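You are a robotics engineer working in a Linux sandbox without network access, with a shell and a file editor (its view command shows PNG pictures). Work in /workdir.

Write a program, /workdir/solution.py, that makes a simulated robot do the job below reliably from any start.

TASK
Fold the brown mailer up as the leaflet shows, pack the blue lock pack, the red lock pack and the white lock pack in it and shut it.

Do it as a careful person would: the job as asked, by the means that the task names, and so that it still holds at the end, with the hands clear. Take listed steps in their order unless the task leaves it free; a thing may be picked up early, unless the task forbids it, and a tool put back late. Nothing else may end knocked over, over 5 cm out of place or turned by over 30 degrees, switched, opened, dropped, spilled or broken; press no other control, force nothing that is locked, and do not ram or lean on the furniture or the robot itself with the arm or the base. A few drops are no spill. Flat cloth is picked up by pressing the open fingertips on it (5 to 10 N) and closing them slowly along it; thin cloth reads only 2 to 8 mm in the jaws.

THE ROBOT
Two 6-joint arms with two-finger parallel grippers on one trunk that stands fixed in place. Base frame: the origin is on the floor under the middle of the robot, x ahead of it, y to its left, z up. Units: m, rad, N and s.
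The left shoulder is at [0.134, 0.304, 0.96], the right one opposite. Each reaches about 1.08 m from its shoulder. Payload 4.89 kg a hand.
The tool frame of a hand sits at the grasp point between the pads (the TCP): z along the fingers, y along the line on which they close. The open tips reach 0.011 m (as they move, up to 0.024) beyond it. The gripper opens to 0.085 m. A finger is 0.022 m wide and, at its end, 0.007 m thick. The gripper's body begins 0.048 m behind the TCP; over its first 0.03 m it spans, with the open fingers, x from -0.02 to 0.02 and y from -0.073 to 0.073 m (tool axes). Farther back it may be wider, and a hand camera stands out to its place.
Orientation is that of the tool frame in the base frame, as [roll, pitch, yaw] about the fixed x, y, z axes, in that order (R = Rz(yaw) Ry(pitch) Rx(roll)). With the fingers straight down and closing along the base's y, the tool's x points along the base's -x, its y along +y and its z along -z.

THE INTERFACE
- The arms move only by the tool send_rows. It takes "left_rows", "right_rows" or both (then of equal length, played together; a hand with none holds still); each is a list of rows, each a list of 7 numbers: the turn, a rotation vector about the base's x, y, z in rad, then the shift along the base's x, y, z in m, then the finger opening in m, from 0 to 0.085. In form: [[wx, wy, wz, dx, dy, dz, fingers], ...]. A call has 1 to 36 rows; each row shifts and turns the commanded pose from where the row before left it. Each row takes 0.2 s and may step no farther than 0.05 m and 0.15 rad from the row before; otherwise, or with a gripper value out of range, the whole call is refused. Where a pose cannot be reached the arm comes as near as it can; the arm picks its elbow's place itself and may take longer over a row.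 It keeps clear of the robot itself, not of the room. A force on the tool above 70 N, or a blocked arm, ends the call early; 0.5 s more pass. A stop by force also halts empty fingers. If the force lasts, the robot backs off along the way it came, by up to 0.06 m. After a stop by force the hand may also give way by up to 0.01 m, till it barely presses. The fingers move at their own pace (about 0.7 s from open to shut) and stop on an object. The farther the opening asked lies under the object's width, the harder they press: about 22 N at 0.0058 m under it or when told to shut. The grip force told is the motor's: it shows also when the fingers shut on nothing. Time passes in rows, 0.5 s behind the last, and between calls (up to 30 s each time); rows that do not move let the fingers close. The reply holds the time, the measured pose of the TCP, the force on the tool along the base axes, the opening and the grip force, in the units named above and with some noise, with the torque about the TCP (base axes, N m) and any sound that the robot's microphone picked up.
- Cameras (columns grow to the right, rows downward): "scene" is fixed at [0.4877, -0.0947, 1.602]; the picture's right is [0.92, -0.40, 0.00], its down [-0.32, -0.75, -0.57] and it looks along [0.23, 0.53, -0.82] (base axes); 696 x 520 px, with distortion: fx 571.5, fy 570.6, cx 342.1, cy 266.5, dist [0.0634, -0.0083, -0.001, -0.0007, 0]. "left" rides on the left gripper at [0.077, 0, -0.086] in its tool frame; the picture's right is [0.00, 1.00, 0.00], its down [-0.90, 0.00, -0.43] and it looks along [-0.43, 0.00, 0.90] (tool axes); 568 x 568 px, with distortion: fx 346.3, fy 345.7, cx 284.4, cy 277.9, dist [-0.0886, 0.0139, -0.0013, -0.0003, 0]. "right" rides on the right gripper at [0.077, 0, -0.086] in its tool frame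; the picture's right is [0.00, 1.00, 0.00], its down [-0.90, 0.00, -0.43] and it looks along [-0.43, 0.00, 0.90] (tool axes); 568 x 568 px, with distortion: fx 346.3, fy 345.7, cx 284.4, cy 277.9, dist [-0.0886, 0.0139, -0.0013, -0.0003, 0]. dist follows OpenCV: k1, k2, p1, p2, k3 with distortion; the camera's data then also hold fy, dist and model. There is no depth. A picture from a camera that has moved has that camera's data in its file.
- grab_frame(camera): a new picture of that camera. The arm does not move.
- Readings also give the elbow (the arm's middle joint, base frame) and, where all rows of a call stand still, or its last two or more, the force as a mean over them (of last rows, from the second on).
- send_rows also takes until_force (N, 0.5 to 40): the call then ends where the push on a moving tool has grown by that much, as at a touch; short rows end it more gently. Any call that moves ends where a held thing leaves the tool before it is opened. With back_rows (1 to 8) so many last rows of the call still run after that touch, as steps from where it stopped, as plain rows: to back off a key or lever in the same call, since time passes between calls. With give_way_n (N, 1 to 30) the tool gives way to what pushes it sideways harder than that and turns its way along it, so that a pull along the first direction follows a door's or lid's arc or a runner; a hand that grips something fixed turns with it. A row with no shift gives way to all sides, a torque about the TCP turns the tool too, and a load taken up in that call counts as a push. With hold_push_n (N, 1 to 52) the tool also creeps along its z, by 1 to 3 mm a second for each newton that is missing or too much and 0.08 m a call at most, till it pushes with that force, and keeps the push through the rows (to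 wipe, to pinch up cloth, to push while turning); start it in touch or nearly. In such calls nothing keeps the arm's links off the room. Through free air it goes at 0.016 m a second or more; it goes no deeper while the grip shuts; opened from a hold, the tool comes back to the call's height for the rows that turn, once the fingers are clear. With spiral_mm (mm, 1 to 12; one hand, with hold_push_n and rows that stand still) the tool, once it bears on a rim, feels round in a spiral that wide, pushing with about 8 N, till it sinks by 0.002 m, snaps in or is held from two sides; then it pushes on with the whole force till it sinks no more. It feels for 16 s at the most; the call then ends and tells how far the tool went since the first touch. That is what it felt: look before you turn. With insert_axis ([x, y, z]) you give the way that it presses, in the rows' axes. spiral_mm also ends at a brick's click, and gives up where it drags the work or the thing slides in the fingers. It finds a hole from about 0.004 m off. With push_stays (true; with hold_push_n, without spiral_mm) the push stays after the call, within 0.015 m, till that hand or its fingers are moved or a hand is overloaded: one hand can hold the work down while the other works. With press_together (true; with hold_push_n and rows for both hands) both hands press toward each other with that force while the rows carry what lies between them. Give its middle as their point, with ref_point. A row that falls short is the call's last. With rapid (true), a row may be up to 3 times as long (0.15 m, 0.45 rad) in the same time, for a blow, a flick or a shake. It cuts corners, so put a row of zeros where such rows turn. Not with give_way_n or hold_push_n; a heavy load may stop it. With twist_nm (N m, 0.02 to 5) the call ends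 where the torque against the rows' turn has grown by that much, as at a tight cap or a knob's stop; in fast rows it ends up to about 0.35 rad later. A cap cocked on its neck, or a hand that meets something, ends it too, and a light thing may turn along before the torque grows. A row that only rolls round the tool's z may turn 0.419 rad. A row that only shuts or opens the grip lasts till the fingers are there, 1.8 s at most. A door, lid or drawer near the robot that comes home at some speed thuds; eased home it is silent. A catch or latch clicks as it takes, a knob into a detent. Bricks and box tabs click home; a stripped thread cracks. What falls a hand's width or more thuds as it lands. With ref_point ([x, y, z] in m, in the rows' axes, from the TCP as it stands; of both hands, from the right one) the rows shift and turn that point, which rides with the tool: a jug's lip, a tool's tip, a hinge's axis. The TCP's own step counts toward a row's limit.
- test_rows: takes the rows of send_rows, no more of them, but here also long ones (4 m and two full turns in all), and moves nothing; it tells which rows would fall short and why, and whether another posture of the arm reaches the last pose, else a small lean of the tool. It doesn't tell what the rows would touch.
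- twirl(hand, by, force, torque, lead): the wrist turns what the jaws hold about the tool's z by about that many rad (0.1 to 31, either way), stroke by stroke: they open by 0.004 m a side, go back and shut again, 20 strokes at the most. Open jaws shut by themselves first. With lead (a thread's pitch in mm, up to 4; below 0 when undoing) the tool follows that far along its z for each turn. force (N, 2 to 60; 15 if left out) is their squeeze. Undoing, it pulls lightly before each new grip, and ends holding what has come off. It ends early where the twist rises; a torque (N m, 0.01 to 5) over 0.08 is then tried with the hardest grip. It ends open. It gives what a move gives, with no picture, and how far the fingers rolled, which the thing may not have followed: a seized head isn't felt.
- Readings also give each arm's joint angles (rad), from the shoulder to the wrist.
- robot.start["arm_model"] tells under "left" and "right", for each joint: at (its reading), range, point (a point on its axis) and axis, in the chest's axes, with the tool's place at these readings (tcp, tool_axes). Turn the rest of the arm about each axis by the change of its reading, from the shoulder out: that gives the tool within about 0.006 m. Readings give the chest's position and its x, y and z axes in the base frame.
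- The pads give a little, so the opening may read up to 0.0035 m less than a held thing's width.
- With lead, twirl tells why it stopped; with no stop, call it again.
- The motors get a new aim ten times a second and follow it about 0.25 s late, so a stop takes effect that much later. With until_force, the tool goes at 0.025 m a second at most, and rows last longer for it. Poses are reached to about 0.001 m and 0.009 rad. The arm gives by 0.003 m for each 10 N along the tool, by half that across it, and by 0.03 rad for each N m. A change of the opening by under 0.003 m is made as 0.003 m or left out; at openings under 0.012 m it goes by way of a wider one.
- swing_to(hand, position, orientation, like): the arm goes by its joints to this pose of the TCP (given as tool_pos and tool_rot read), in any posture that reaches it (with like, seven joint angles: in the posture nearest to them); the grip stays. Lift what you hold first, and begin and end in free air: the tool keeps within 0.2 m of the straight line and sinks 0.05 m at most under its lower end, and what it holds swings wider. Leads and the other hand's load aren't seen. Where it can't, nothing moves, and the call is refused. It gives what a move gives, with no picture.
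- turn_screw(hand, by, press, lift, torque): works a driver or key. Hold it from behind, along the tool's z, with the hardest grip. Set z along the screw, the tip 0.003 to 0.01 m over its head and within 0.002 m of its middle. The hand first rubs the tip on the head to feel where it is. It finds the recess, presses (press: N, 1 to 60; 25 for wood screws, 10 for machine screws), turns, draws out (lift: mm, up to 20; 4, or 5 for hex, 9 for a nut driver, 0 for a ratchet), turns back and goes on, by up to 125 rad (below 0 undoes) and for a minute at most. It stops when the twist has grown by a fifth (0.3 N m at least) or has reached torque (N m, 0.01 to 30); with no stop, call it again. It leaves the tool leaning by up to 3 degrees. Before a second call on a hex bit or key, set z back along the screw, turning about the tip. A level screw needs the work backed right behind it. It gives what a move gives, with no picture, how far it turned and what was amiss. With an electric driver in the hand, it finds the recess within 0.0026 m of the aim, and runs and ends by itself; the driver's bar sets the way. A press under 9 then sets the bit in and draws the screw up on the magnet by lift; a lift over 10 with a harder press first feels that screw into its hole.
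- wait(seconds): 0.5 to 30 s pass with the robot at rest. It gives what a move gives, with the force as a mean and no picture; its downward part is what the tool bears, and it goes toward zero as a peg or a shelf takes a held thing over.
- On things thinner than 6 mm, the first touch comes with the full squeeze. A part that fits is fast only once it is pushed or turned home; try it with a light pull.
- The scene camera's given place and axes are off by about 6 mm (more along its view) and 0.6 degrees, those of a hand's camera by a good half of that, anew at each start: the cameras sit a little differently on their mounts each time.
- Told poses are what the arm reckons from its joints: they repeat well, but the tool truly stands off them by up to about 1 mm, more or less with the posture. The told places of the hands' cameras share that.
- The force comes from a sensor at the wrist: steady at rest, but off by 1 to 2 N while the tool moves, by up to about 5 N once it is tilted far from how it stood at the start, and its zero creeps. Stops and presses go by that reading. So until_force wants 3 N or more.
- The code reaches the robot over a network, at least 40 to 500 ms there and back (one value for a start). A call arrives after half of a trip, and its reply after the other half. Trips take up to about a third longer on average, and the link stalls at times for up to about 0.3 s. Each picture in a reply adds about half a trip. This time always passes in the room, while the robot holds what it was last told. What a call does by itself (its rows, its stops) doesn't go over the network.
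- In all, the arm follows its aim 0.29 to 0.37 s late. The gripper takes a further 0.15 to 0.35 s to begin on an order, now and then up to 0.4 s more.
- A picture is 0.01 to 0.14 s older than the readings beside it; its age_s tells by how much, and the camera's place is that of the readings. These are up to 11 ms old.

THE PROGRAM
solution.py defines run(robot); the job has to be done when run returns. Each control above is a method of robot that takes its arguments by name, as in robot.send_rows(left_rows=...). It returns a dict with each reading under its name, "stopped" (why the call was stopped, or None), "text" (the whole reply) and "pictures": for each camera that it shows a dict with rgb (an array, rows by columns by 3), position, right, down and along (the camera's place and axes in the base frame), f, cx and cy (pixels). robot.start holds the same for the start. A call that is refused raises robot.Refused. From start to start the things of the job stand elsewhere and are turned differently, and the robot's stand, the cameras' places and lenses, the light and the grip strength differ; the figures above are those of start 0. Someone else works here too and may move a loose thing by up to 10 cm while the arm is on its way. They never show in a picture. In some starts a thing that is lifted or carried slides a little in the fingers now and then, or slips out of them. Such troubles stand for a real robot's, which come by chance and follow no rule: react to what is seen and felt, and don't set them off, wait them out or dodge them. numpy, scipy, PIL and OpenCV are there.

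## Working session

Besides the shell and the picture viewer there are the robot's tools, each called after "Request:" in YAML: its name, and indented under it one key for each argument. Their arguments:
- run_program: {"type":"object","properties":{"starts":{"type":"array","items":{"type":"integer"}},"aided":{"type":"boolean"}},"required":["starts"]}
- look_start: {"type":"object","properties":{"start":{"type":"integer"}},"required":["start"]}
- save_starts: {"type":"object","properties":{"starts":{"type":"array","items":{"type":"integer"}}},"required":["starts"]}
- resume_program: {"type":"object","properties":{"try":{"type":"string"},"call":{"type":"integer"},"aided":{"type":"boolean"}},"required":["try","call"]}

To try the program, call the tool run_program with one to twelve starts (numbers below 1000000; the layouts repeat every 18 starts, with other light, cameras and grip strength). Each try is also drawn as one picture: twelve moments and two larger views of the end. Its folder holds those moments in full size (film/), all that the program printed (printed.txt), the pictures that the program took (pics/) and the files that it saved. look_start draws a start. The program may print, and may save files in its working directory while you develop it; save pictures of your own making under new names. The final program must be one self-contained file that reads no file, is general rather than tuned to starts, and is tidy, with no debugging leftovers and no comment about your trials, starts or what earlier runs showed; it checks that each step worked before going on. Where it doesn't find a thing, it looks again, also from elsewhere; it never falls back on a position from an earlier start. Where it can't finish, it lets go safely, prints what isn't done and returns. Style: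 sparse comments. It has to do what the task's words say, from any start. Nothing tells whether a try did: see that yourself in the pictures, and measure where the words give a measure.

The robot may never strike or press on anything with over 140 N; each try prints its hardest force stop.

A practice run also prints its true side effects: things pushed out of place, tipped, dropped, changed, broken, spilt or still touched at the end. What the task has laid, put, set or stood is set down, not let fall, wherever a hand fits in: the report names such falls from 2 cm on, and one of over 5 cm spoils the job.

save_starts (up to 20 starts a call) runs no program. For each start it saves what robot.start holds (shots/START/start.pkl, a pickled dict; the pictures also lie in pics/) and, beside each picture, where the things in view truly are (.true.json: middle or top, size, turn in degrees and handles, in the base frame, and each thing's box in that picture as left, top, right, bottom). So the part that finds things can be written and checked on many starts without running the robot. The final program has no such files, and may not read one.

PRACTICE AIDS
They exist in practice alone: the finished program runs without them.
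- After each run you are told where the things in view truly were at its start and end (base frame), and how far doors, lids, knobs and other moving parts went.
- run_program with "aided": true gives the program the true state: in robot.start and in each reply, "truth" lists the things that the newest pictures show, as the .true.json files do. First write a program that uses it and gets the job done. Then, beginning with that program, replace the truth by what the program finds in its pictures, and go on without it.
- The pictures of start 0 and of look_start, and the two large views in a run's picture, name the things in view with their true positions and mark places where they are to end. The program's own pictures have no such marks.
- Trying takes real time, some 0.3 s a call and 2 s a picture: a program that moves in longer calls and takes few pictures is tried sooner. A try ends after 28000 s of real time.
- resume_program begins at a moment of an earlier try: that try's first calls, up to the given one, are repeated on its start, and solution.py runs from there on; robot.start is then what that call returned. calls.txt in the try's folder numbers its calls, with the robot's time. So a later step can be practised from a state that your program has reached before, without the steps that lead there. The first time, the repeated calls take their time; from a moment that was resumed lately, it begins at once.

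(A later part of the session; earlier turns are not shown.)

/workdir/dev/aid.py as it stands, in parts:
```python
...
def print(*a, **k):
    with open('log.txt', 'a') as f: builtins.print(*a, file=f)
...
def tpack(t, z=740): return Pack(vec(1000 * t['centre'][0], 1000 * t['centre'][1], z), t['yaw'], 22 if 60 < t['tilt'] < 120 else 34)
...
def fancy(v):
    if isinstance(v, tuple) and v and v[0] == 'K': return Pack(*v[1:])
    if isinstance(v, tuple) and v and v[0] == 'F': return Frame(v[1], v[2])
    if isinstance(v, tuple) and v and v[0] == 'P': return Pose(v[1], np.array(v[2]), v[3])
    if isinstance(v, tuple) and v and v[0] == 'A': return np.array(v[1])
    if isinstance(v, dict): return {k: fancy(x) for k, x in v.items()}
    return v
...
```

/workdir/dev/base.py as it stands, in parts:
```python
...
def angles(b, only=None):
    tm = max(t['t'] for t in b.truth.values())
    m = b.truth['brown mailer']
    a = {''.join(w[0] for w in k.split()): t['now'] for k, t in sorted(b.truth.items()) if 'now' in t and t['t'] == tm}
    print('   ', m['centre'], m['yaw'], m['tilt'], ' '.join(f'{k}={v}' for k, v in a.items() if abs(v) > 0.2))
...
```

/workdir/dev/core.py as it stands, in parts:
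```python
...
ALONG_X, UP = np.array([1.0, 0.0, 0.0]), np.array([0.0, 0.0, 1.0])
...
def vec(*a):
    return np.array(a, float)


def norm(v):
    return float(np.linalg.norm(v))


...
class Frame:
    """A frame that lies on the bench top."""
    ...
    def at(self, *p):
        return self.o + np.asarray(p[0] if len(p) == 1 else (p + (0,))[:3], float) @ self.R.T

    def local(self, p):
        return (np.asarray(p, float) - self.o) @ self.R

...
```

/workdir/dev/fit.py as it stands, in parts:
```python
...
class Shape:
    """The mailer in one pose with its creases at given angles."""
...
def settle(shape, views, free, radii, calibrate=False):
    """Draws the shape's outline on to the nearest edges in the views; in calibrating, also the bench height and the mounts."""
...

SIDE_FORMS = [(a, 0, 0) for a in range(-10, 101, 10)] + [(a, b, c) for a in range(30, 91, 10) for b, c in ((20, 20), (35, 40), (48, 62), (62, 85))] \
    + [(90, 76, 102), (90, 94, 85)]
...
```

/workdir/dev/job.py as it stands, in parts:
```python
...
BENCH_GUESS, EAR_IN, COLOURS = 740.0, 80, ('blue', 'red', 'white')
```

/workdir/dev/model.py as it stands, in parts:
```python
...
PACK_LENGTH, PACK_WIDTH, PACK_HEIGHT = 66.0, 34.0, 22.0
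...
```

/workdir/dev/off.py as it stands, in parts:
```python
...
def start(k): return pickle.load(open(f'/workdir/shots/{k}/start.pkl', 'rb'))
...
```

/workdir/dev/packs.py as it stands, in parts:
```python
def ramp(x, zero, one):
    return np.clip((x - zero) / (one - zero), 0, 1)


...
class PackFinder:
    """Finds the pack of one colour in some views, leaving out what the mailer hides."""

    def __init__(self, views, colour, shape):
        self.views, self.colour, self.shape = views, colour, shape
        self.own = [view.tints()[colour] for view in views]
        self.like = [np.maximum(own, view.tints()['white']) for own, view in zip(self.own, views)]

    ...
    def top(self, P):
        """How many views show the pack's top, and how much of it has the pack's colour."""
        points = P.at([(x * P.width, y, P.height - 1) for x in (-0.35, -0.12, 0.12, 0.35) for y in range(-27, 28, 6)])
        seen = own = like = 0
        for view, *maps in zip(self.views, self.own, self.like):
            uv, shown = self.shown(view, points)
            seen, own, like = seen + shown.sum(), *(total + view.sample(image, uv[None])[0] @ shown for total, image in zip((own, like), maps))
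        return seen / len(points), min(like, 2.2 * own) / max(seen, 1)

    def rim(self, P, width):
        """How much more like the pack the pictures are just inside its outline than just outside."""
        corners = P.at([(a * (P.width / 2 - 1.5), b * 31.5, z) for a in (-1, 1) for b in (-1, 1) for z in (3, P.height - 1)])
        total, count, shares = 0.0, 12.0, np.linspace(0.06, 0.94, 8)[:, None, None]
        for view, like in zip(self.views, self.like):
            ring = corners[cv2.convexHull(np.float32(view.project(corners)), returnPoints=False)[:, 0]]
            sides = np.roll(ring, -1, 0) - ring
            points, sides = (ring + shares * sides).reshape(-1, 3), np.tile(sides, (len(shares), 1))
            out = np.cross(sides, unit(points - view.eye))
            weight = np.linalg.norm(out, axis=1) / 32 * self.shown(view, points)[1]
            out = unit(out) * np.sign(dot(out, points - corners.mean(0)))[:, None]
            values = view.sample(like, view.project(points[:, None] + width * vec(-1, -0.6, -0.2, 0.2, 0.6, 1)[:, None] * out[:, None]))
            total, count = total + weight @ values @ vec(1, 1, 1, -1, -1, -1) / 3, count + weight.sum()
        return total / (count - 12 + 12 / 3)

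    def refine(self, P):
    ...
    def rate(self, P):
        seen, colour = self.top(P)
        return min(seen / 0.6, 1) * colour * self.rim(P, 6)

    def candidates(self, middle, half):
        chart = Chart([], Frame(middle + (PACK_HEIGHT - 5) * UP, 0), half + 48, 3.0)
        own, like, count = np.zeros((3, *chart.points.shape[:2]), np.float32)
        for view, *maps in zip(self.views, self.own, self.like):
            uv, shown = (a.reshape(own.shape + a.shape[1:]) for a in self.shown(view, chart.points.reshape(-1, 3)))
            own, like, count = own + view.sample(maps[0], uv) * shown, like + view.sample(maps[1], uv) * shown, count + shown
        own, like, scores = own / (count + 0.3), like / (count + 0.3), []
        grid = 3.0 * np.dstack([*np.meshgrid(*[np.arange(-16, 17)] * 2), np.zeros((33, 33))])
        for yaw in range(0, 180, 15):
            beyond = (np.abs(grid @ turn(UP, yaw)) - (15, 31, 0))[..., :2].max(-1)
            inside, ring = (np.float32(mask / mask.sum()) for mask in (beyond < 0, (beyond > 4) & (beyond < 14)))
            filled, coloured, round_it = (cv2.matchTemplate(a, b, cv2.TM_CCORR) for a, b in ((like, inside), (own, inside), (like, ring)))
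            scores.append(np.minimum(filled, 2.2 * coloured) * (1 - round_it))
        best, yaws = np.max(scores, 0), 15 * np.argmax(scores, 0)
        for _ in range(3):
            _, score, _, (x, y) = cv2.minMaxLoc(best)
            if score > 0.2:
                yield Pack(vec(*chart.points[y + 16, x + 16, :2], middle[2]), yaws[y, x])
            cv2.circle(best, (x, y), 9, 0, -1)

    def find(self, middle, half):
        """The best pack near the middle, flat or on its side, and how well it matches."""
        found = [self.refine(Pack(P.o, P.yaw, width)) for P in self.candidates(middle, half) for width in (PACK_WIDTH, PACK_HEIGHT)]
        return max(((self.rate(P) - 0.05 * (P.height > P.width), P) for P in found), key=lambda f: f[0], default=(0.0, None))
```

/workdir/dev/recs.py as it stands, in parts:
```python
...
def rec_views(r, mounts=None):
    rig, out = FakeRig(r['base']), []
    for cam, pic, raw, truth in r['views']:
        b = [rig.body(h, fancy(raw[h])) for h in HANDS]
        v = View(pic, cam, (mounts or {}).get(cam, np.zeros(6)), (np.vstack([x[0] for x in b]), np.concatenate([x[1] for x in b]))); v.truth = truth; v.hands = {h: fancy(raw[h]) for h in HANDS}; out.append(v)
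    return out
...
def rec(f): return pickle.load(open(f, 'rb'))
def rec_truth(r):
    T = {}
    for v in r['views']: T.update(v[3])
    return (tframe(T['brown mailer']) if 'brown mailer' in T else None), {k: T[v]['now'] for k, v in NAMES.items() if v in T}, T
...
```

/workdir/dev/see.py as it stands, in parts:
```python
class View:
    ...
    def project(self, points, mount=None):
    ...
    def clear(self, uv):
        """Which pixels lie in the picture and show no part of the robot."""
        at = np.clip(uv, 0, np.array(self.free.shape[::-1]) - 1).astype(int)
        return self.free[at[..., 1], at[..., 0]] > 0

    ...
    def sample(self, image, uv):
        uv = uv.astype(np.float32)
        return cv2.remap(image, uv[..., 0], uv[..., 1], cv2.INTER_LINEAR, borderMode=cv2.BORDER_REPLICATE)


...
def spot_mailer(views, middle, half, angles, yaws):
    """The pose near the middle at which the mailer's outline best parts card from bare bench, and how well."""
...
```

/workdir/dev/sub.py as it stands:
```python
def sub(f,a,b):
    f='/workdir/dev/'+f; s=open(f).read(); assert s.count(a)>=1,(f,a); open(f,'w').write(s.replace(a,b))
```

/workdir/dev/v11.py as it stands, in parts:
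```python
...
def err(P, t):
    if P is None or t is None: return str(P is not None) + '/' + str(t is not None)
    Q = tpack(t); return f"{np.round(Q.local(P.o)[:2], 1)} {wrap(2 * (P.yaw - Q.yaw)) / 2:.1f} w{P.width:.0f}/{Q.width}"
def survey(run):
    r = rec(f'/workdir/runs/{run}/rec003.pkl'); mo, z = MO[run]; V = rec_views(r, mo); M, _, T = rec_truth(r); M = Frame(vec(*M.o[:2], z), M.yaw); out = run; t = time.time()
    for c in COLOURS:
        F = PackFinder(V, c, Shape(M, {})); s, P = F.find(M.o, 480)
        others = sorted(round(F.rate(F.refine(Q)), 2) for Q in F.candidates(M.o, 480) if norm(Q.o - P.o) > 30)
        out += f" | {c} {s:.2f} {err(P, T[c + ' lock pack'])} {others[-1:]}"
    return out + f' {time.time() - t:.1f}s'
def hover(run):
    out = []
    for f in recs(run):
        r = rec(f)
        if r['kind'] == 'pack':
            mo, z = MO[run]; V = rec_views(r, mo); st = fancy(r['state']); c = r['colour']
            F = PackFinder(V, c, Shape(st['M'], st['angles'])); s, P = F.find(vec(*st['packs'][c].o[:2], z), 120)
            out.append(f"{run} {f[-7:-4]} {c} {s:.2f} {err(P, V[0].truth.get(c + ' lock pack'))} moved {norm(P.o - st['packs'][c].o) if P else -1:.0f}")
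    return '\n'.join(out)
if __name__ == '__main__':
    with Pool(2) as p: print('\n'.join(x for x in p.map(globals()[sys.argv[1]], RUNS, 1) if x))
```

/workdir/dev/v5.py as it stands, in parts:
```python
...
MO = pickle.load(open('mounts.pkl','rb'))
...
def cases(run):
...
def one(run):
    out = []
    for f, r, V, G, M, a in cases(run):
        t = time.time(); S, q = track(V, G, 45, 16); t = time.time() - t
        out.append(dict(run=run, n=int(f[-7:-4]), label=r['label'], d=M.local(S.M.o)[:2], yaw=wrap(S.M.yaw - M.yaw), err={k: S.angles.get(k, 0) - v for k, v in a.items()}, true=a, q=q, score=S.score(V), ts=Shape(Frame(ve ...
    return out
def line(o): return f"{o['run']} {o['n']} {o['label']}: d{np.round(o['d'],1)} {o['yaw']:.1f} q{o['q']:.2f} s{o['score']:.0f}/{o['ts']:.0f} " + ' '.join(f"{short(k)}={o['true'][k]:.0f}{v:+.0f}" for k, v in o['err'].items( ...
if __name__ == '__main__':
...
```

View /workdir/dev/m0.png

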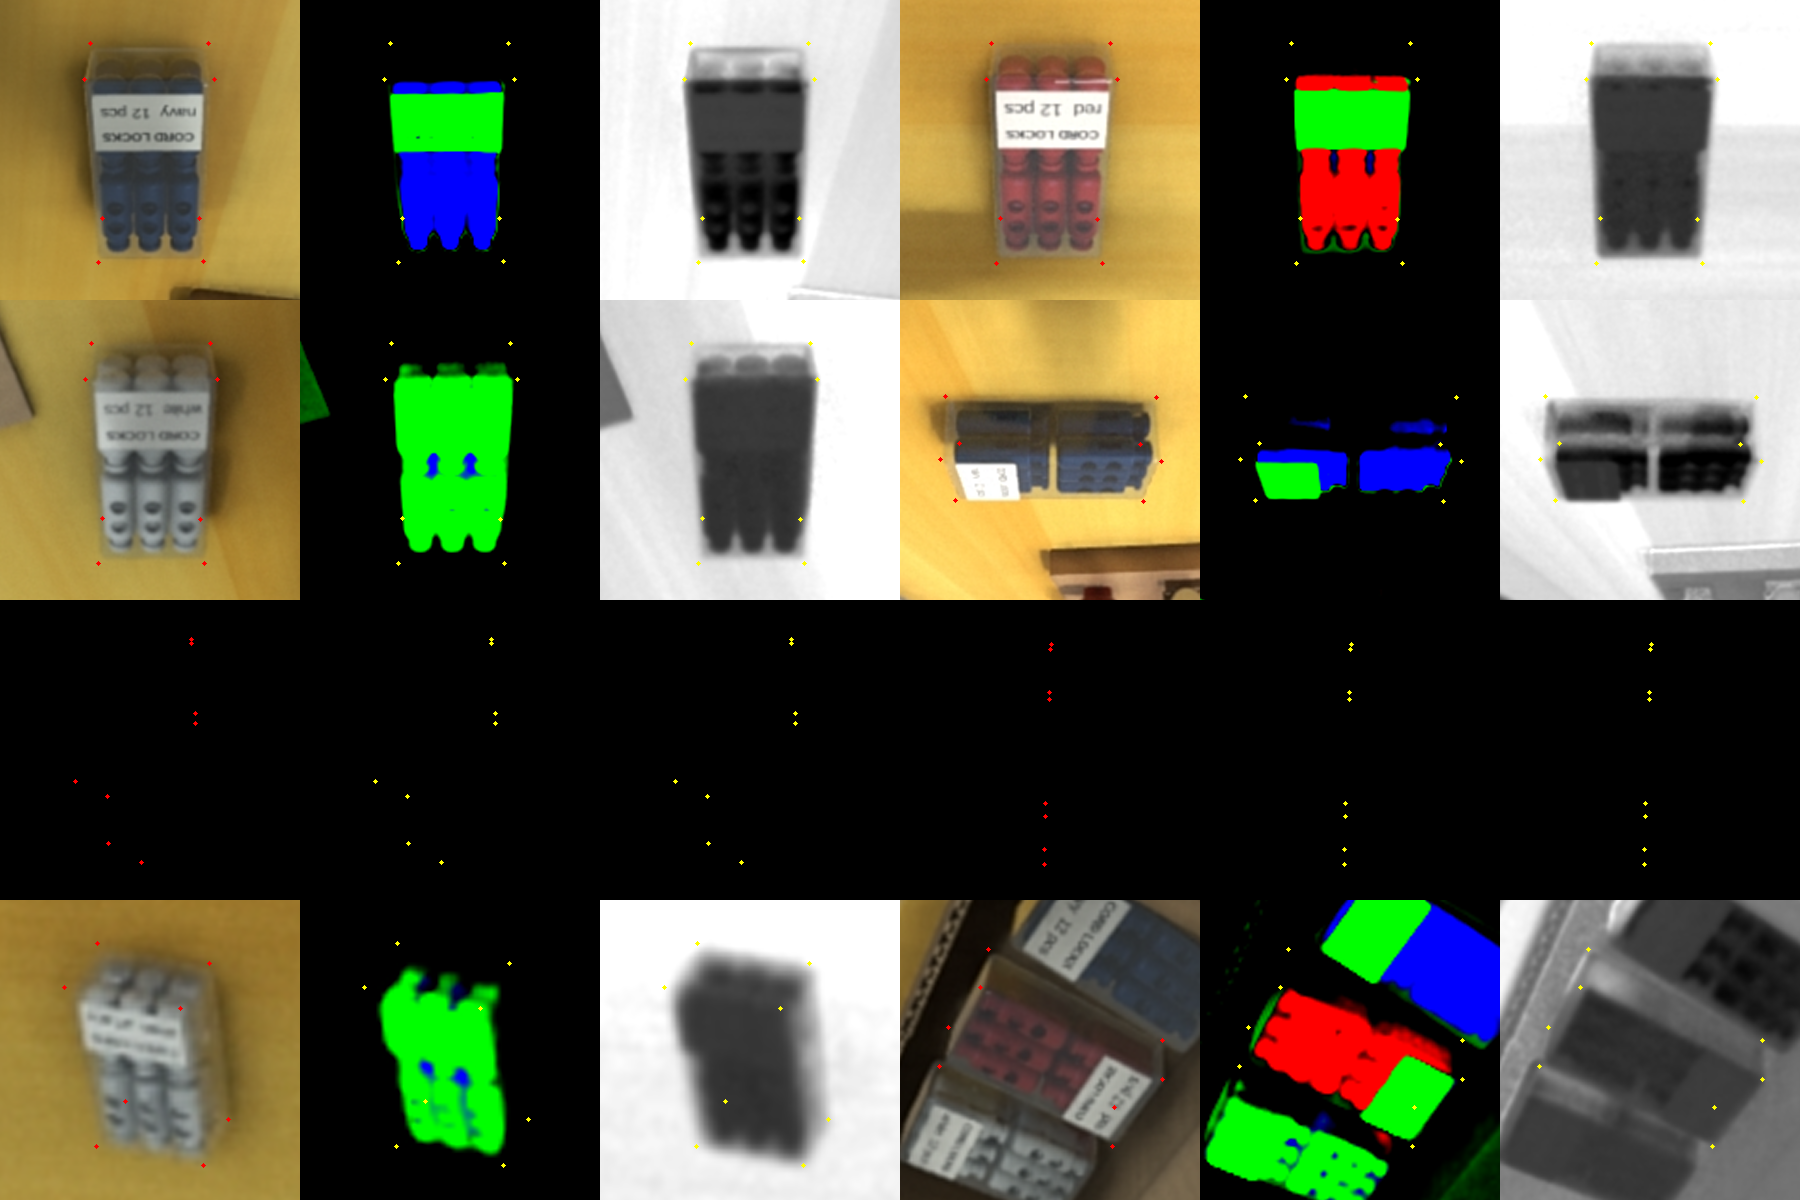

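```bash
cd /workdir/dev; python3 - <<'E'
from sub import sub
sub('packs.py', "(a * (P.width / 2 - 1.5), b * 31.5, z) for a in (-1, 1) for b in (-1, 1) for z in (3, P.height - 1)", "(a * (P.width / 2 - 1.8), b * 30.5, P.height - z) for a in (-1, 1) for b in (-1, 1) for z in (1.5, 5)")
sub('packs.py', """    def __init__(self, views, colour, shape):
        self.views, self.colour, self.shape = views, colour, shape
""", """    def __init__(self, views, colour, shape, edge):
        self.views, self.shape, self.edge = views, shape, edge
""")
sub('packs.py', """            uv, shown = (a.reshape(own.shape + a.shape[1:]) for a in self.shown(view, chart.points.reshape(-1, 3)))
""", """            uv = view.project(chart.points)
            shown = view.clear(uv) & (np.abs(self.edge.local(chart.points)[..., 1] - 200) < 230)
""")
sub('packs.py', "Frame(middle + (PACK_HEIGHT - 5) * UP, 0)", "Frame(middle + (PACK_HEIGHT - 2) * UP, 0)")
sub('packs.py', "if score > 0.2:", "if score > 0.12:")
sub('packs.py', "total, count, shares = 0.0, 12.0,", "total, count, shares = 0.0, 4.0,")
sub('packs.py', "return total / (count - 12 + 12 / 3)", "return total / count")
sub('packs.py', "        return min(seen / 0.6, 1) * colour * self.rim(P, 6)", "        return float(min(seen / 0.6, 1) * colour * self.rim(P, 6))")
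sub('v11.py', "F = PackFinder(V, c, Shape(M, {}))", "F = PackFinder(V, c, Shape(M, {}), fancy(r['state']['B']))")
sub('v11.py', "Shape(st['M'], st['angles']))", "Shape(st['M'], st['angles']), st['B'])")
E
export OMP_NUM_THREADS=1 OPENBLAS_NUM_THREADS=1; time python3 v11.py survey; time python3 v11.py hover | cut -c 5- | paste - - | column -t -s $'\t'
```

```text
035_start1 | blue 0.70 [1.3 1.6] 0.0 w34/34 [0.02] | red 0.70 [-2.   1.3] 4.0 w34/34 [] | white 0.67 [-1.1 -1.6] 1.0 w34/34 [0.33] 8.1s
035_start11 | blue 0.67 [0.5 0.8] -3.0 w34/34 [0.2] | red 0.60 [-1.5 -2.9] -1.0 w34/34 [] | white 0.61 [2.5 1.2] -3.0 w34/34 [0.32] 7.9s
035_start4 | blue 0.47 [-1.2 -2.4] 3.0 w34/34 [0.07] | red 0.66 [-1.2  0.6] 0.0 w34/34 [0.64] | white 0.67 [0.6 1. ] -3.0 w34/34 [0.22] 9.7s
035_start6 | blue 0.65 [-1.2 -0.4] 1.0 w34/34 [0.17] | red 0.69 [-0.5  0.5] 3.0 w34/34 [] | white 0.68 [ 0.7 -2.7] -1.0 w34/34 [0.18] 8.6s
036_start20 | blue 0.57 [-2.   0.8] 3.0 w34/34 [0.12] | red 0.60 [-0.5 -2. ] -2.0 w34/34 [0.51] | white 0.68 [ 1.4 -0.9] -2.0 w34/34 [0.35] 9.0s
036_start21 | blue 0.61 [-1.   0.3] 1.0 w34/34 [0.05] | red 0.69 [1.7 0.4] -1.0 w34/34 [] | white 0.72 [-0.5 -1.6] -1.0 w34/34 [0.35] 8.9s
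036_start22 | blue 0.54 [-2.  -0.2] 3.0 w34/34 [0.05] | red 0.67 [0.2 1.6] 0.0 w34/34 [0.67] | white 0.65 [2.4 0.5] -3.0 w34/34 [0.24] 9.0s
036_start25 | blue 0.52 [2.6 0.4] -4.0 w34/34 [0.07] | red 0.70 [0.7 0.8] 0.0 w34/34 [] | white 0.54 [-1.9  0.6] 5.0 w34/34 [0.31] 8.7s
036_start28 | blue 0.48 [-0.  -0.4] 1.0 w34/34 [0.06] | red 0.63 [ 0.2 -0. ] -1.0 w34/34 [] | white 0.42 [-2.   0.6] 1.0 w34/34 [0.29] 8.5s
036_start29 | blue 0.69 [0.2 2. ] -4.0 w34/34 [0.15] | red 0.62 [-0.8 -3.1] 0.0 w34/34 [] | white 0.64 [1.  1.1] -1.0 w34/34 [0.3] 8.4s
036_start30 | blue 0.57 [0.7 0.1] -1.0 w34/34 [0.07] | red 0.65 [-1.4 -0.6] 0.0 w34/34 [] | white 0.70 [0.7 2.5] 0.0 w34/34 [0.32] 8.2s
036_start31 | blue 0.76 [-1.1  0.5] -1.0 w34/34 [0.04] | red 0.74 [-0.8 -1.6] -2.0 w34/34 [] | white 0.65 [-2.  -2.2] 0.0 w34/34 [0.31] 11.5s
036_start32 | blue 0.66 [-0.4  1.3] 2.0 w34/34 [0.04] | red 0.68 [-0.1  1.8] 2.0 w34/34 [] | white 0.66 [ 2. -0.] -4.0 w34/34 [0.32] 10.1s
036_start34 | blue 0.76 [-0.3 -0.3] 0.0 w34/34 [0.17] | red 0.75 [-0.4  0.2] 1.0 w34/34 [0.75] | white 0.68 [ 0.2 -1.6] 0.0 w34/34 [0.26] 9.0s
038_start38 | blue 0.58 [-0.7 -0.4] 3.0 w34/34 [0.15] | red 0.54 [ 0.7 -1.6] -2.0 w34/34 [0.54] | white 0.67 [ 1.4 -0.3] -3.0 w34/34 [0.34] 8.8s
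038_start39 | blue 0.61 [-1.4  1.1] 1.0 w34/34 [0.07] | red 0.70 [1.7 0.9] -1.0 w34/34 [] | white 0.72 [-0.  -1.6] -1.0 w34/34 [0.36] 10.1s
038_start40 | blue 0.53 [-1.3  0.1] 3.0 w34/34 [0.07] | red 0.66 [-0.2  1.1] 0.0 w34/34 [0.65] | white 0.67 [1.5 0.4] -3.0 w34/34 [0.23] 10.1s
038_start41 | blue 0.74 [0.3 1.2] -1.0 w34/34 [0.11] | red 0.56 [-0.6 -0.8] 0.0 w34/34 [] | white 0.58 [3.2 0.2] -4.0 w34/34 [0.3] 8.2s
038_start43 | blue 0.49 [ 2.3 -1.3] -5.0 w34/34 [0.06] | red 0.74 [1.7 0.8] -1.0 w34/34 [] | white 0.57 [-2.9  0.7] 7.0 w34/34 [0.28] 9.0s
038_start47 | blue 0.67 [3.  0.3] -3.0 w34/34 [0.2] | red 0.64 [-0.8 -1.6] 1.0 w34/34 [0.64] | white 0.63 [2.1 1. ] -3.0 w34/34 [0.35] 9.9s
038_start50 | blue 0.67 [-1.2 -0.1] 3.0 w34/34 [0.17] | red 0.67 [0.2 0.7] 2.0 w34/34 [0.14] | white 0.65 [ 2.  -0.1] -3.0 w34/34 [0.32] 8.2s
038_start52 | blue 0.75 [0.7 0.7] -1.0 w34/34 [0.16] | red 0.70 [-1.8  2.6] 1.0 w34/34 [0.69] | white 0.65 [ 1.2 -3.1] 0.0 w34/34 [0.18] 9.0s
real	1m45.662s
user	2m55.092s
sys	0m1.276s
bash: column: command not found

real	0m13.052s
user	0m14.088s
sys	0m1.449s
```

```bash
cd /workdir/dev; export OMP_NUM_THREADS=1 OPENBLAS_NUM_THREADS=1; python3 v11.py hover | cut -c 5- | paste - - ; cat > v13.py <<'E'
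exec(open('/workdir/dev/v5.py').read().split("if __name__")[0])
for run in ['036_start28','036_start20','036_start25','038_start47','035_start1','035_start6']:
    r = rec(f'/workdir/runs/{run}/rec003.pkl'); mo, z = MO[run]; V = rec_views(r, mo); M, _, T = rec_truth(r); M = Frame(vec(*M.o[:2], z), M.yaw); B=fancy(r['state']['B'])
    F = PackFinder(V, 'white', Shape(M, {}), B)
    for Q in F.candidates(M.o,480):
        Q=F.refine(Q); near=min(T,key=lambda n:norm(1000*np.array(T[n]['centre'][:2])-Q.o[:2]))
        pts=Q.at([(x,y,21) for x in range(-10,11,4) for y in range(-26,27,4)]); tex=[]
        for v in V:
            uv,sh=F.shown(v,pts)
            if sh.mean()>.9: tex.append(round(float(np.std(v.sample(v.logs,uv[None])[0][:,1])),2))
        print(run,np.round(B.local(Q.o)[:2]),near,round(norm(1000*np.array(T[near]['centre'][:2])-Q.o[:2])),np.round(F.top(Q),2),round(F.rim(Q,6),2),round(F.rim(Q,12),2),tex)
E
python3 v13.py
```

```text
start1 004 red 0.65 [-0.8 -1.6] 0.0 w34/34 moved 2	start1 024 blue 0.60 [ 1.1 -0.1] 0.0 w34/34 moved 1
start1 026 red 0.76 [ 0.7 -1.9] -1.0 w34/34 moved 2	start1 028 white 0.78 [ 0.1 -1.9] 0.0 w34/34 moved 2
start11 004 blue 0.69 [ 0.1 -0.6] -1.0 w34/34 moved 1	start6 019 blue 0.85 [-1.6  0.1] 0.0 w34/34 moved 2
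start6 021 white 0.66 [-0.5 -0.3] -1.0 w34/34 moved 2	start6 023 red 0.58 [ 0.6 -1.9] 0.0 w34/34 moved 3
start20 004 white 0.78 [-0.9 -2.3] 0.0 w34/34 moved 3	start21 004 blue 0.84 [-0.5 -0. ] 0.0 w34/34 moved 1
start28 019 blue 0.61 [0.2 0.4] -1.0 w34/34 moved 1	start28 021 red 0.64 [-1.2 -0.2] 0.0 w34/34 moved 2
start28 023 white 0.68 [-0.6 -0.2] 1.0 w34/34 moved 1	start29 004 blue 0.61 [-2.6  3.6] 6.0 w34/34 moved 74
start29 005 blue 0.66 [0. 3.] -2.0 w34/34 moved 3	start30 004 red 0.60 [-0.4 -1.7] 0.0 w34/34 moved 2
start31 004 red 0.68 [-1.  -0.5] 0.0 w34/34 moved 1	start31 025 blue 0.80 [-1.8 -2.9] 0.0 w34/34 moved 4
start31 026 blue 0.82 [-0.2  0.6] 0.0 w34/34 moved 2	start31 028 red 0.74 [0.2 1. ] 0.0 w34/34 moved 1
start31 030 white 0.77 [ 0.7 -3.7] 0.0 w34/34 moved 4	start32 004 blue 0.61 [0.3 0.5] 0.0 w34/34 moved 1
start32 023 blue 0.80 [-0.2 -0.5] 0.0 w34/34 moved 2	start32 025 red 0.00 False/True moved -1
start32 027 red 0.00 False/True moved -1	start32 029 red 0.00 False/True moved -1
start32 031 red 0.00 False/True moved -1	start34 004 white 0.69 [0. 0.] -1.0 w34/34 moved 1
start38 004 white 0.77 [-0.5 -2.2] 0.0 w34/34 moved 2	start39 004 blue 0.80 [-1.5  1. ] 0.0 w34/34 moved 2
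start40 034 blue 0.66 [1.  0.5] -1.0 w34/34 moved 1	start40 036 blue 0.52 [1.5 1.4] -1.0 w34/34 moved 2
start40 040 red 0.66 [-0.5  0. ] 0.0 w34/34 moved 1	start40 044 white 0.66 [ 0.2 -0.8] 0.0 w34/34 moved 1
start40 046 white 0.69 [-0.1 -2.3] 0.0 w34/34 moved 4	start41 004 blue 0.68 [0.  0.5] -1.0 w34/34 moved 1
start41 006 red 0.62 [ 0.7 -1. ] 0.0 w34/34 moved 1	start41 036 blue 0.73 [ 1.3 -0.7] 0.0 w34/34 moved 1
start41 040 red 0.60 [ 0.7 -0.5] 0.0 w34/34 moved 2	start41 044 white 0.71 [-0.7  0.8] 1.0 w34/34 moved 1
start43 032 blue 0.74 [ 0.  -1.4] 0.0 w34/34 moved 1	start43 036 red 0.60 [-1.  2.] 2.0 w34/34 moved 2
start43 040 white 0.69 [ 0.6 -1.6] 1.0 w34/34 moved 2	start47 004 blue 0.69 [ 0.2 -0.7] 0.0 w34/34 moved 1
start47 006 red 0.76 [-0.3 -1.4] 0.0 w34/34 moved 1	start47 038 blue 0.81 [-0.1  0.9] 0.0 w34/34 moved 1
start47 042 red 0.79 [ 0.8 -1.6] 0.0 w34/34 moved 2	start47 046 white 0.75 [0. 1.] 0.0 w34/34 moved 1
start50 004 red 0.66 [0. 0.] 0.0 w34/34 moved 0	start50 036 blue 0.59 [0.7 0.5] 2.0 w34/34 moved 1
start50 037 blue 0.56 [0.5 2. ] 0.0 w34/34 moved 3	start50 041 red 0.69 [ 0.4 -1.1] -1.0 w34/34 moved 1
start50 045 white 0.74 [-0.5 -0.5] 0.0 w34/34 moved 1	start52 004 white 0.65 [ 0.6 -0. ] 0.0 w34/34 moved 1
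start52 036 blue 0.85 [0. 0.] -1.0 w34/34 moved 0	start52 040 red 0.74 [-0.5  0.5] 0.0 w34/34 moved 1
start52 044 white 0.75 [ 1.  -0.9] 0.0 w34/34 moved 1	Traceback (most recent call last):
  File "/workdir/dev/v13.py", line 6, in <module>
    Q=F.refine(Q); near=min(T,key=lambda n:norm(1000*np.array(T[n]['centre'][:2])-Q.o[:2]))
                        ~~~^^^^^^^^^^^^^^^^^^^^^^^^^^^^^^^^^^^^^^^^^^^^^^^^^^^^^^^^^^^^^^^^
  File "/workdir/dev/v13.py", line 6, in <lambda>
    Q=F.refine(Q); near=min(T,key=lambda n:norm(1000*np.array(T[n]['centre'][:2])-Q.o[:2]))
                                                              ~~~~^^^^^^^^^^
KeyError: 'centre'
```

```bash
cd /workdir/dev; export OMP_NUM_THREADS=1 OPENBLAS_NUM_THREADS=1; sed -i "s/; B=fancy(r\['state'\]\['B'\])/; B=fancy(r['state']['B']); T={n:t for n,t in T.items() if 'centre' in t}/" v13.py; python3 v13.py
```

```text
036_start28 [316. 360.] white lock pack 2 [4.18 0.84] 0.5 0.67 [0.14, 0.64, 0.17]
036_start28 [371. -16.] black rotor 123 [1.78 0.87] 0.33 0.46 [0.06]
036_start28 [491.  -9.] black rotor 128 [0.92 1.  ] 0.26 0.27 [0.02]
036_start20 [205. 218.] white lock pack 2 [7.95 0.94] 0.73 0.84 [0.19, 0.18, 0.22, 0.23, 0.2, 0.3, 0.22, 0.23]
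036_start20 [363. -13.] black rotor 114 [0.88 0.88] 0.4 0.44 []
036_start20 [-422.  374.] red lever ball 167 [4.08 0.92] 0.35 0.43 [0.07, 0.06, 0.06, 0.11]
036_start25 [325. 222.] white lock pack 2 [5.1  0.92] 0.59 0.77 [0.16, 0.17, 0.2, 0.19]
036_start25 [ 43. 396.] tuck flap 98 [9.38 0.84] 0.34 0.48 [0.31, 0.16, 0.16, 0.3, 0.09, 0.13, 0.22, 0.13, 0.22]
036_start25 [-404.  368.] red lever ball 167 [4.   0.91] 0.34 0.45 [0.04, 0.07, 0.06, 0.12]
038_start47 [232. 230.] white lock pack 2 [6.35 0.9 ] 0.7 0.82 [0.17, 0.2, 0.19, 0.16, 0.23]
038_start47 [ 76. 379.] leaflet 102 [9.38 0.88] 0.38 0.52 [0.15, 0.09, 0.14, 0.11, 0.09, 0.18, 0.2, 0.23]
038_start47 [-439.  359.] pivot pin 217 [6.   0.91] 0.39 0.45 [0.04, 0.05, 0.07, 0.16, 0.1, 0.05]
035_start1 [314. 188.] white lock pack 2 [4.82 0.91] 0.74 0.85 [0.18, 0.19, 0.2, 0.25]
035_start1 [ 98. 378.] left front ear 93 [8.98 0.85] 0.37 0.51 [0.18, 0.11, 0.44, 0.13, 0.11, 0.19, 0.25, 0.21, 0.24]
035_start1 [-270.  370.] blue lock pack 172 [8.6  0.94] 0.35 0.47 [0.05, 0.05, 0.13, 0.04, 0.04, 0.11, 0.04, 0.09]
035_start6 [263. 261.] white lock pack 3 [8.78 0.95] 0.72 0.85 [0.18, 0.16, 0.17, 0.18, 0.18, 0.19, 0.23, 0.23]
035_start6 [404. -17.] black rotor 131 [4.   0.87] 0.21 0.25 [0.01, 0.01, 0.03, 0.01]
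035_start6 [424. -17.] black rotor 121 [4.   0.87] 0.16 0.21 [0.01, 0.01, 0.01, 0.02]
```

```bash
cd /workdir/dev; python3 - <<'E'
from sub import sub
sub('packs.py', '''        """How many views show the pack's top, and how much of it has the pack's colour."""
        points = P.at([(x * P.width, y, P.height - 1) for x in (-0.35, -0.12, 0.12, 0.35) for y in range(-27, 28, 6)])
        seen = own = like = 0
        for view, *maps in zip(self.views, self.own, self.like):
            uv, shown = self.shown(view, points)
            seen, own, like = seen + shown.sum(), *(total + view.sample(image, uv[None])[0] @ shown for total, image in zip((own, like), maps))
        return seen / len(points), min(like, 2.2 * own) / max(seen, 1)
''', '''        """How many views show the pack's top, and how far it has the pack's colour and pattern."""
        points = P.at([(x * P.width, y, P.height - 1) for x in (-0.3, -0.1, 0.1, 0.3) for y in range(-26, 27, 4)])
        sums = np.zeros(4)
        for view, own, like in zip(self.views, self.own, self.like):
            uv, shown = self.shown(view, points)
            if shown.any():
                own, like, light = (view.sample(image, uv[None])[0][shown] for image in (own, like, view.logs))
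                sums += shown.mean() * vec(1, own.mean(), like.mean(), light[:, 1].std())
        own, like, pattern = sums[1:] / max(sums[0], 0.01)
        return sums[0], min(like, 2.2 * own) * ramp(pattern, 0.02, 0.1)
''')
sub('packs.py', "self.rim(P, 6))", "self.rim(P, 9))")
E
cat >> v11.py <<'E'
E
python3 - <<'E'
s=open('/workdir/dev/v11.py').read()
s=s.replace("if __name__ ==","""def tray(run):
    out = []
    for f, r, V, G, M, a in cases(run):
        st = fancy(r['state']); T = rec_truth(r)[2]; z = G[0].M.o[2]
        if not r['label'].startswith('pack'): continue
        S = Shape(Frame(vec(*M.o[:2], z), M.yaw), {**G[0].angles, **a}); line = f"{run[4:]} {f[-7:-4]}"
        for c in COLOURS:
            t = T.get(c + ' lock pack'); inside = t and np.all(np.abs(M.local(tpack(t).o)[:2]) < (80, 45))
            F = PackFinder(V, c, S, st['B']); s, P = F.find(S.M.at(0, 4, 3), 60)
            line += f" | {c[0]} {'IN ' if inside else 'out'} {s:.2f} " + (err(P, t) if inside else str(np.round(S.M.local(P.o)[:2])) if P else '')
        out.append(line)
    return '\\n'.join(out)
if __name__ ==""")
open('/workdir/dev/v11.py','w').write(s)
E
export OMP_NUM_THREADS=1 OPENBLAS_NUM_THREADS=1; python3 v11.py tray
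```

```text
start1 025 | b IN  0.88 [-1.1  0.7] 1.0 w34/34 | r out 0.00  | w out 0.21 [-27.  40.]
start1 027 | b IN  0.84 [0.8 0.5] -1.0 w34/34 | r IN  0.72 [ 0.2 -0.4] 0.0 w34/34 | w out 0.22 [-65.  22.]
start1 029 | b IN  0.85 [0.8 0.5] 0.0 w34/34 | r IN  0.74 [ 0.8 -0.3] 0.0 w34/34 | w IN  0.75 [-1.   0.5] 1.0 w34/34
start6 020 | b IN  0.85 [-0.1 -0.5] 0.0 w34/34 | r out 0.00  | w out 0.39 [-42.  48.]
start6 022 | b IN  0.89 [-1.1 -0.1] 1.0 w34/34 | r out 0.00  | w IN  0.82 [ 0.1 -0.5] 0.0 w34/34
start6 024 | b IN  0.85 [-1.  -0.3] 2.0 w34/34 | r IN  0.73 [-1.4  0.5] -1.0 w34/34 | w IN  0.84 [ 0.6 -0.5] -1.0 w34/34
start28 020 | b IN  0.88 [0.7 0.5] -1.0 w34/34 | r out 0.00  | w out 0.15 [-26. -18.]
start28 022 | b IN  0.88 [0.  1.4] 1.0 w34/34 | r IN  0.77 [1.7 0.5] 1.0 w34/34 | w out 0.31 [-25. -17.]
start28 024 | b IN  0.89 [-0.2  1.2] 2.0 w34/34 | r IN  0.78 [ 1.3 -0.5] 1.0 w34/34 | w IN  0.77 [-1.2 -0.1] -2.0 w34/34
start31 027 | b IN  0.86 [-1.1 -1. ] 0.0 w34/34 | r out 0.00  | w out 0.50 [-31.  52.]
start31 029 | b IN  0.85 [ 0.6 -1.8] -1.0 w34/34 | r IN  0.70 [1.8 1.9] -2.0 w34/34 | w out 0.23 [-61.  28.]
start31 031 | b IN  0.83 [ 0.1 -1.8] -3.0 w34/34 | r IN  0.70 [0.1 2.3] -2.0 w34/34 | w IN  0.74 [-1.   1.9] 1.0 w34/34
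start32 024 | b IN  0.87 [-0.2  1.3] -1.0 w34/34 | r out 0.00  | w out 0.13 [-54. -22.]
start32 026 | b IN  0.88 [-0.2  1.3] -1.0 w34/34 | r out 0.00  | w out 0.13 [-54. -21.]
start32 028 | b IN  0.87 [-0.2  0.8] 0.0 w34/34 | r out 0.00  | w out 0.13 [-53. -22.]
start32 030 | b IN  0.87 [-0.2  0.8] -1.0 w34/34 | r out 0.00  | w out 0.15 [-29. -19.]
start32 032 | b IN  0.87 [-0.2  1.3] -1.0 w34/34 | r out 0.00  | w out 0.15 [-29. -18.]
start40 035 | b out 0.00  | r out 0.00  | w out 0.00 [11. 63.]
start40 039 | b IN  0.87 [0.2 0.4] 0.0 w34/34 | r out 0.00  | w out 0.16 [-27. -18.]
start40 043 | b IN  0.89 [0.5 1.4] 0.0 w34/34 | r IN  0.78 [-0.6 -0.1] 0.0 w34/34 | w out 0.16 [-13.  21.]
start40 045 | b IN  0.89 [0.6 1.4] 0.0 w34/34 | r IN  0.78 [-0.8  0.2] 1.0 w34/34 | w out 0.16 [ 8. 19.]
start40 049 | b IN  0.88 [0.5 1. ] 0.0 w34/34 | r IN  0.77 [-0.9 -0.7] 0.0 w34/34 | w IN  0.76 [-1.5  0.5] 0.0 w34/34
start41 039 | b IN  0.84 [ 1.5 -0.5] 2.0 w34/34 | r out 0.00  | w out 0.16 [-26. -19.]
start41 043 | b IN  0.87 [ 0.6 -0. ] 0.0 w34/34 | r IN  0.80 [1.3 0.2] -2.0 w34/34 | w out 0.44 [-24. -20.]
start41 047 | b IN  0.87 [1.1 0.1] 0.0 w34/34 | r IN  0.77 [1.5 0.1] -2.0 w34/34 | w IN  0.71 [-0.6  1.4] -1.0 w34/34
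start43 035 | b IN  0.86 [0.1 0. ] 0.0 w34/34 | r out 0.00  | w out 0.15 [-28. -19.]
start43 039 | b IN  0.88 [-0.9  0.4] 2.0 w34/34 | r IN  0.76 [-0.6 -0. ] 2.0 w34/34 | w out 0.16 [ 7. 20.]
start43 043 | b IN  0.88 [-1.2  0.6] 0.0 w34/34 | r IN  0.76 [ 1.  -0.9] 4.0 w34/34 | w IN  0.75 [-1.5  2. ] 1.0 w34/34
start47 041 | b IN  0.86 [-0.7  0.7] 1.0 w34/34 | r out 0.00  | w out 0.33 [-39.  44.]
start47 045 | b IN  0.87 [-0.2  0.8] 0.0 w34/34 | r IN  0.69 [0.3 0. ] -4.0 w34/34 | w out 0.22 [-59.  22.]
start47 049 | b IN  0.87 [-1.   0.2] 0.0 w34/34 | r IN  0.66 [0.  0.5] -2.0 w34/34 | w IN  0.77 [0.3 1. ] -1.0 w34/34
start50 040 | b IN  0.69 [-0.5 -0.3] 0.0 w34/34 | r out 0.00  | w out 0.14 [-54. -21.]
start50 044 | b IN  0.72 [ 0.5 -0.3] 0.0 w34/34 | r IN  0.62 [ 1.1 -1.2] -3.0 w34/34 | w out 0.31 [-25. -20.]
start50 048 | b IN  0.71 [ 0.5 -0.3] 1.0 w34/34 | r IN  0.54 [ 2.4 -0.2] -1.0 w34/34 | w IN  0.64 [2.8 0.9] -4.0 w34/34
start52 039 | b IN  0.83 [0.9 0. ] -1.0 w34/34 | r out 0.00  | w out 0.41 [-40.  45.]
start52 043 | b IN  0.87 [0.9 1.2] 1.0 w34/34 | r IN  0.79 [0.4 0.5] 0.0 w34/34 | w out 0.40 [-26.  20.]
start52 047 | b IN  0.86 [0.9 0.7] 0.0 w34/34 | r IN  0.73 [-0.1  0.6] -1.0 w34/34 | w IN  0.82 [-0.8 -1. ] -1.0 w34/34
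```

```bash
cd /workdir/dev; python3 - <<'E'
from sub import sub
sub('packs.py', "return sums[0], min(like, 2.2 * own) * ramp(pattern, 0.02, 0.1)", "return sums[0], ramp(min(like, 2.2 * own), 0.45, 0.85) * ramp(pattern, 0.02, 0.1)")
s = open('fit.py').read()
s = s[:s.index('SIDE_FORMS')] + '''SIDE_FORMS = [(a, 0, 0) for a in range(-10, 101, 10)] + [(90, 85, 93)] \\
    + [(a, b, c) for a in range(30, 91, 10) for b, c in ((20, 20), (35, 40), (48, 62), (62, 85))]


def crease_trials(angles):
    """Sets of other angles to try, from the base outwards; ears under a rolled side and flaps under the lid are left alone."""
    def each(crease, low, high):
        return [{crease: a} for a in range(low, high, 4)]

    tuck = angles.get('tuck', 0)
    yield [{'back': a, 'lid': b} for a in range(0, 105, 4) for b in {angles.get('lid', 0), -20 * a / 90}]
    yield each('front', 0, 112)
    yield [{'lid': a, 'tuck': b} for a in range(-60, 96, 3) for b in ({tuck, 50, 90} if tuck > 20 else {tuck})]
    for s in (-1, 1):
        yield [dict(zip((('outer', s), ('top', s), ('inner', s)), form)) for form in SIDE_FORMS]
    for crease in in_sight(angles):
        if crease == 'tuck' or crease[0] in ('wing', 'front ear', 'back ear'):
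            yield each(crease, -44, 124)


def in_sight(angles):
    """The creases whose angle the pictures can tell. The top of a side is too narrow for that."""
    creases = ['front', 'back', 'lid'] + ['tuck'] * (angles.get('lid', 0) < 75)
    for s in (-1, 1):
        creases += [('outer', s), ('inner', s)] + [('wing', s)] * (angles.get('lid', 0) < 60)
        creases += [('front ear', s), ('back ear', s)] * (angles.get(('inner', s), 0) < 75)
    return creases


def refold(shape, views):
    """Changes each crease where the views clearly speak for it."""
    score = shape.score(views)
    for trials in crease_trials(shape.angles):
        shapes = [Shape(shape.M, {**shape.angles, **trial}) for trial in trials]
        scores = [other.score(views) for other in shapes]
        if max(scores) > score + 6:
            shape, score = shapes[np.argmax(scores)], max(scores)
    return shape


def track(views, guesses):
    """The shape near one of the guesses that fits the views best, and the share of its outline that they bear out."""
    starts, best = list(guesses), (None, 0.0)
    for guess in guesses:
        spotted = spot_mailer(views, guess.M.o, 48, guess.angles, guess.M.yaw + np.arange(-16, 17, 4))[1]
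        starts += [settle(Shape(M, guess.angles), views, [], (14, 8, 5, 3))[0] for M in (guess.M, spotted)]
    starts.sort(key=lambda start: -start.score(views))
    for shape in starts[:1] + list(guesses) + starts[1:3]:
        for radii in ((10, 6, 4, 3), (5, 3, 2, 2)):
            shape = refold(shape, views)
            shape, quality = settle(shape, views, in_sight(shape.angles), radii)
        if quality >= best[1]:
            best = shape, quality
        if quality > GOOD_FIT + 0.08:
            break
    return best


GOOD_FIT = 0.6
'''
open('fit.py','w').write(s)
sub('v5.py', 'track(V, G, 45, 16)', 'track(V, G)')
sub('v5.py', "for k, v in o['err'].items() if abs(v) >", "for k, v in o['err'].items() if k[0] != 'top' and abs(v + (o['err'].get(('top', k[1]), 0) if k[0] == 'inner' else 0)) >")
E
export OMP_NUM_THREADS=1 OPENBLAS_NUM_THREADS=1; (time python3 v5.py 03 04) > v5.out 2>&1 &
cat ../runs/036_start32/log.txt | tail -22 | cut -c 1-200
```

```text
[231 t=594 r14] roll_side 1: B[-30.  12.] 0 off(0,0,0) tilt=0 Rfe=89 Rbe=89 Ro=90 Rt=76 Ri=103
   [236]  heard: click
[244 t=618 r15] lock_side 1 24: B[-29.  12.] 0 off(1,-0,0) tilt=0 Rt=94 Ri=85
[256 t=649 r16] carry: B[110.  11.] 0 off(-0,0,0) tilt=0 
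[286 t=720 r17] roll_side -1: B[110.  11.] 0 off(0,0,0) tilt=0 ba=89 Lfe=89 Lbe=89 Lo=90 Lt=77 Li=102
   [291]  heard: click
[302 t=751 r18] lock_side -1 24: B[110.  11.] 0 off(0,0,0) tilt=0 Lt=95 Li=84
[316 t=782 r19] carry: B[-1. 72.] 15 off(-1,-2,0) tilt=0 
[341 t=842 r20] fold_wing -1 163: B[-1. 71.] 16 off(-1,-0,1) tilt=0 li=-26 Lw=96
[365 t=903 r21] fold_tuck 115: B[-1. 71.] 16 off(0,0,0) tilt=0 li=-24 tu=53
[390 t=966 r22] fold_wing 1 163: B[-1. 71.] 15 off(0,0,-1) tilt=0 Rw=96
   [400] row 9 (right hand): touch; the commanded pose now 
put -0.2 34.0
[411 t=1009 r24] pack blue: B[-1. 71.] 15 off(0,0,0) tilt=0 
pack the red lock pack: the left hand was stopped: out of reach
[426 t=1038 r26] pack red: B[-1. 71.] 15 off(0,0,0) tilt=0 
pack the red lock pack: the left hand was stopped: out of reach
[441 t=1068 r28] pack red: B[-1. 71.] 15 off(0,0,0) tilt=0 
pack the red lock pack: the left hand was stopped: out of reach
[456 t=1098 r30] pack red: B[-1. 71.] 15 off(0,0,0) tilt=0 
pack the red lock pack: the left hand was stopped: out of reach
[471 t=1128 r32] pack red: B[-1. 71.] 15 off(0,0,0) tilt=0 
```

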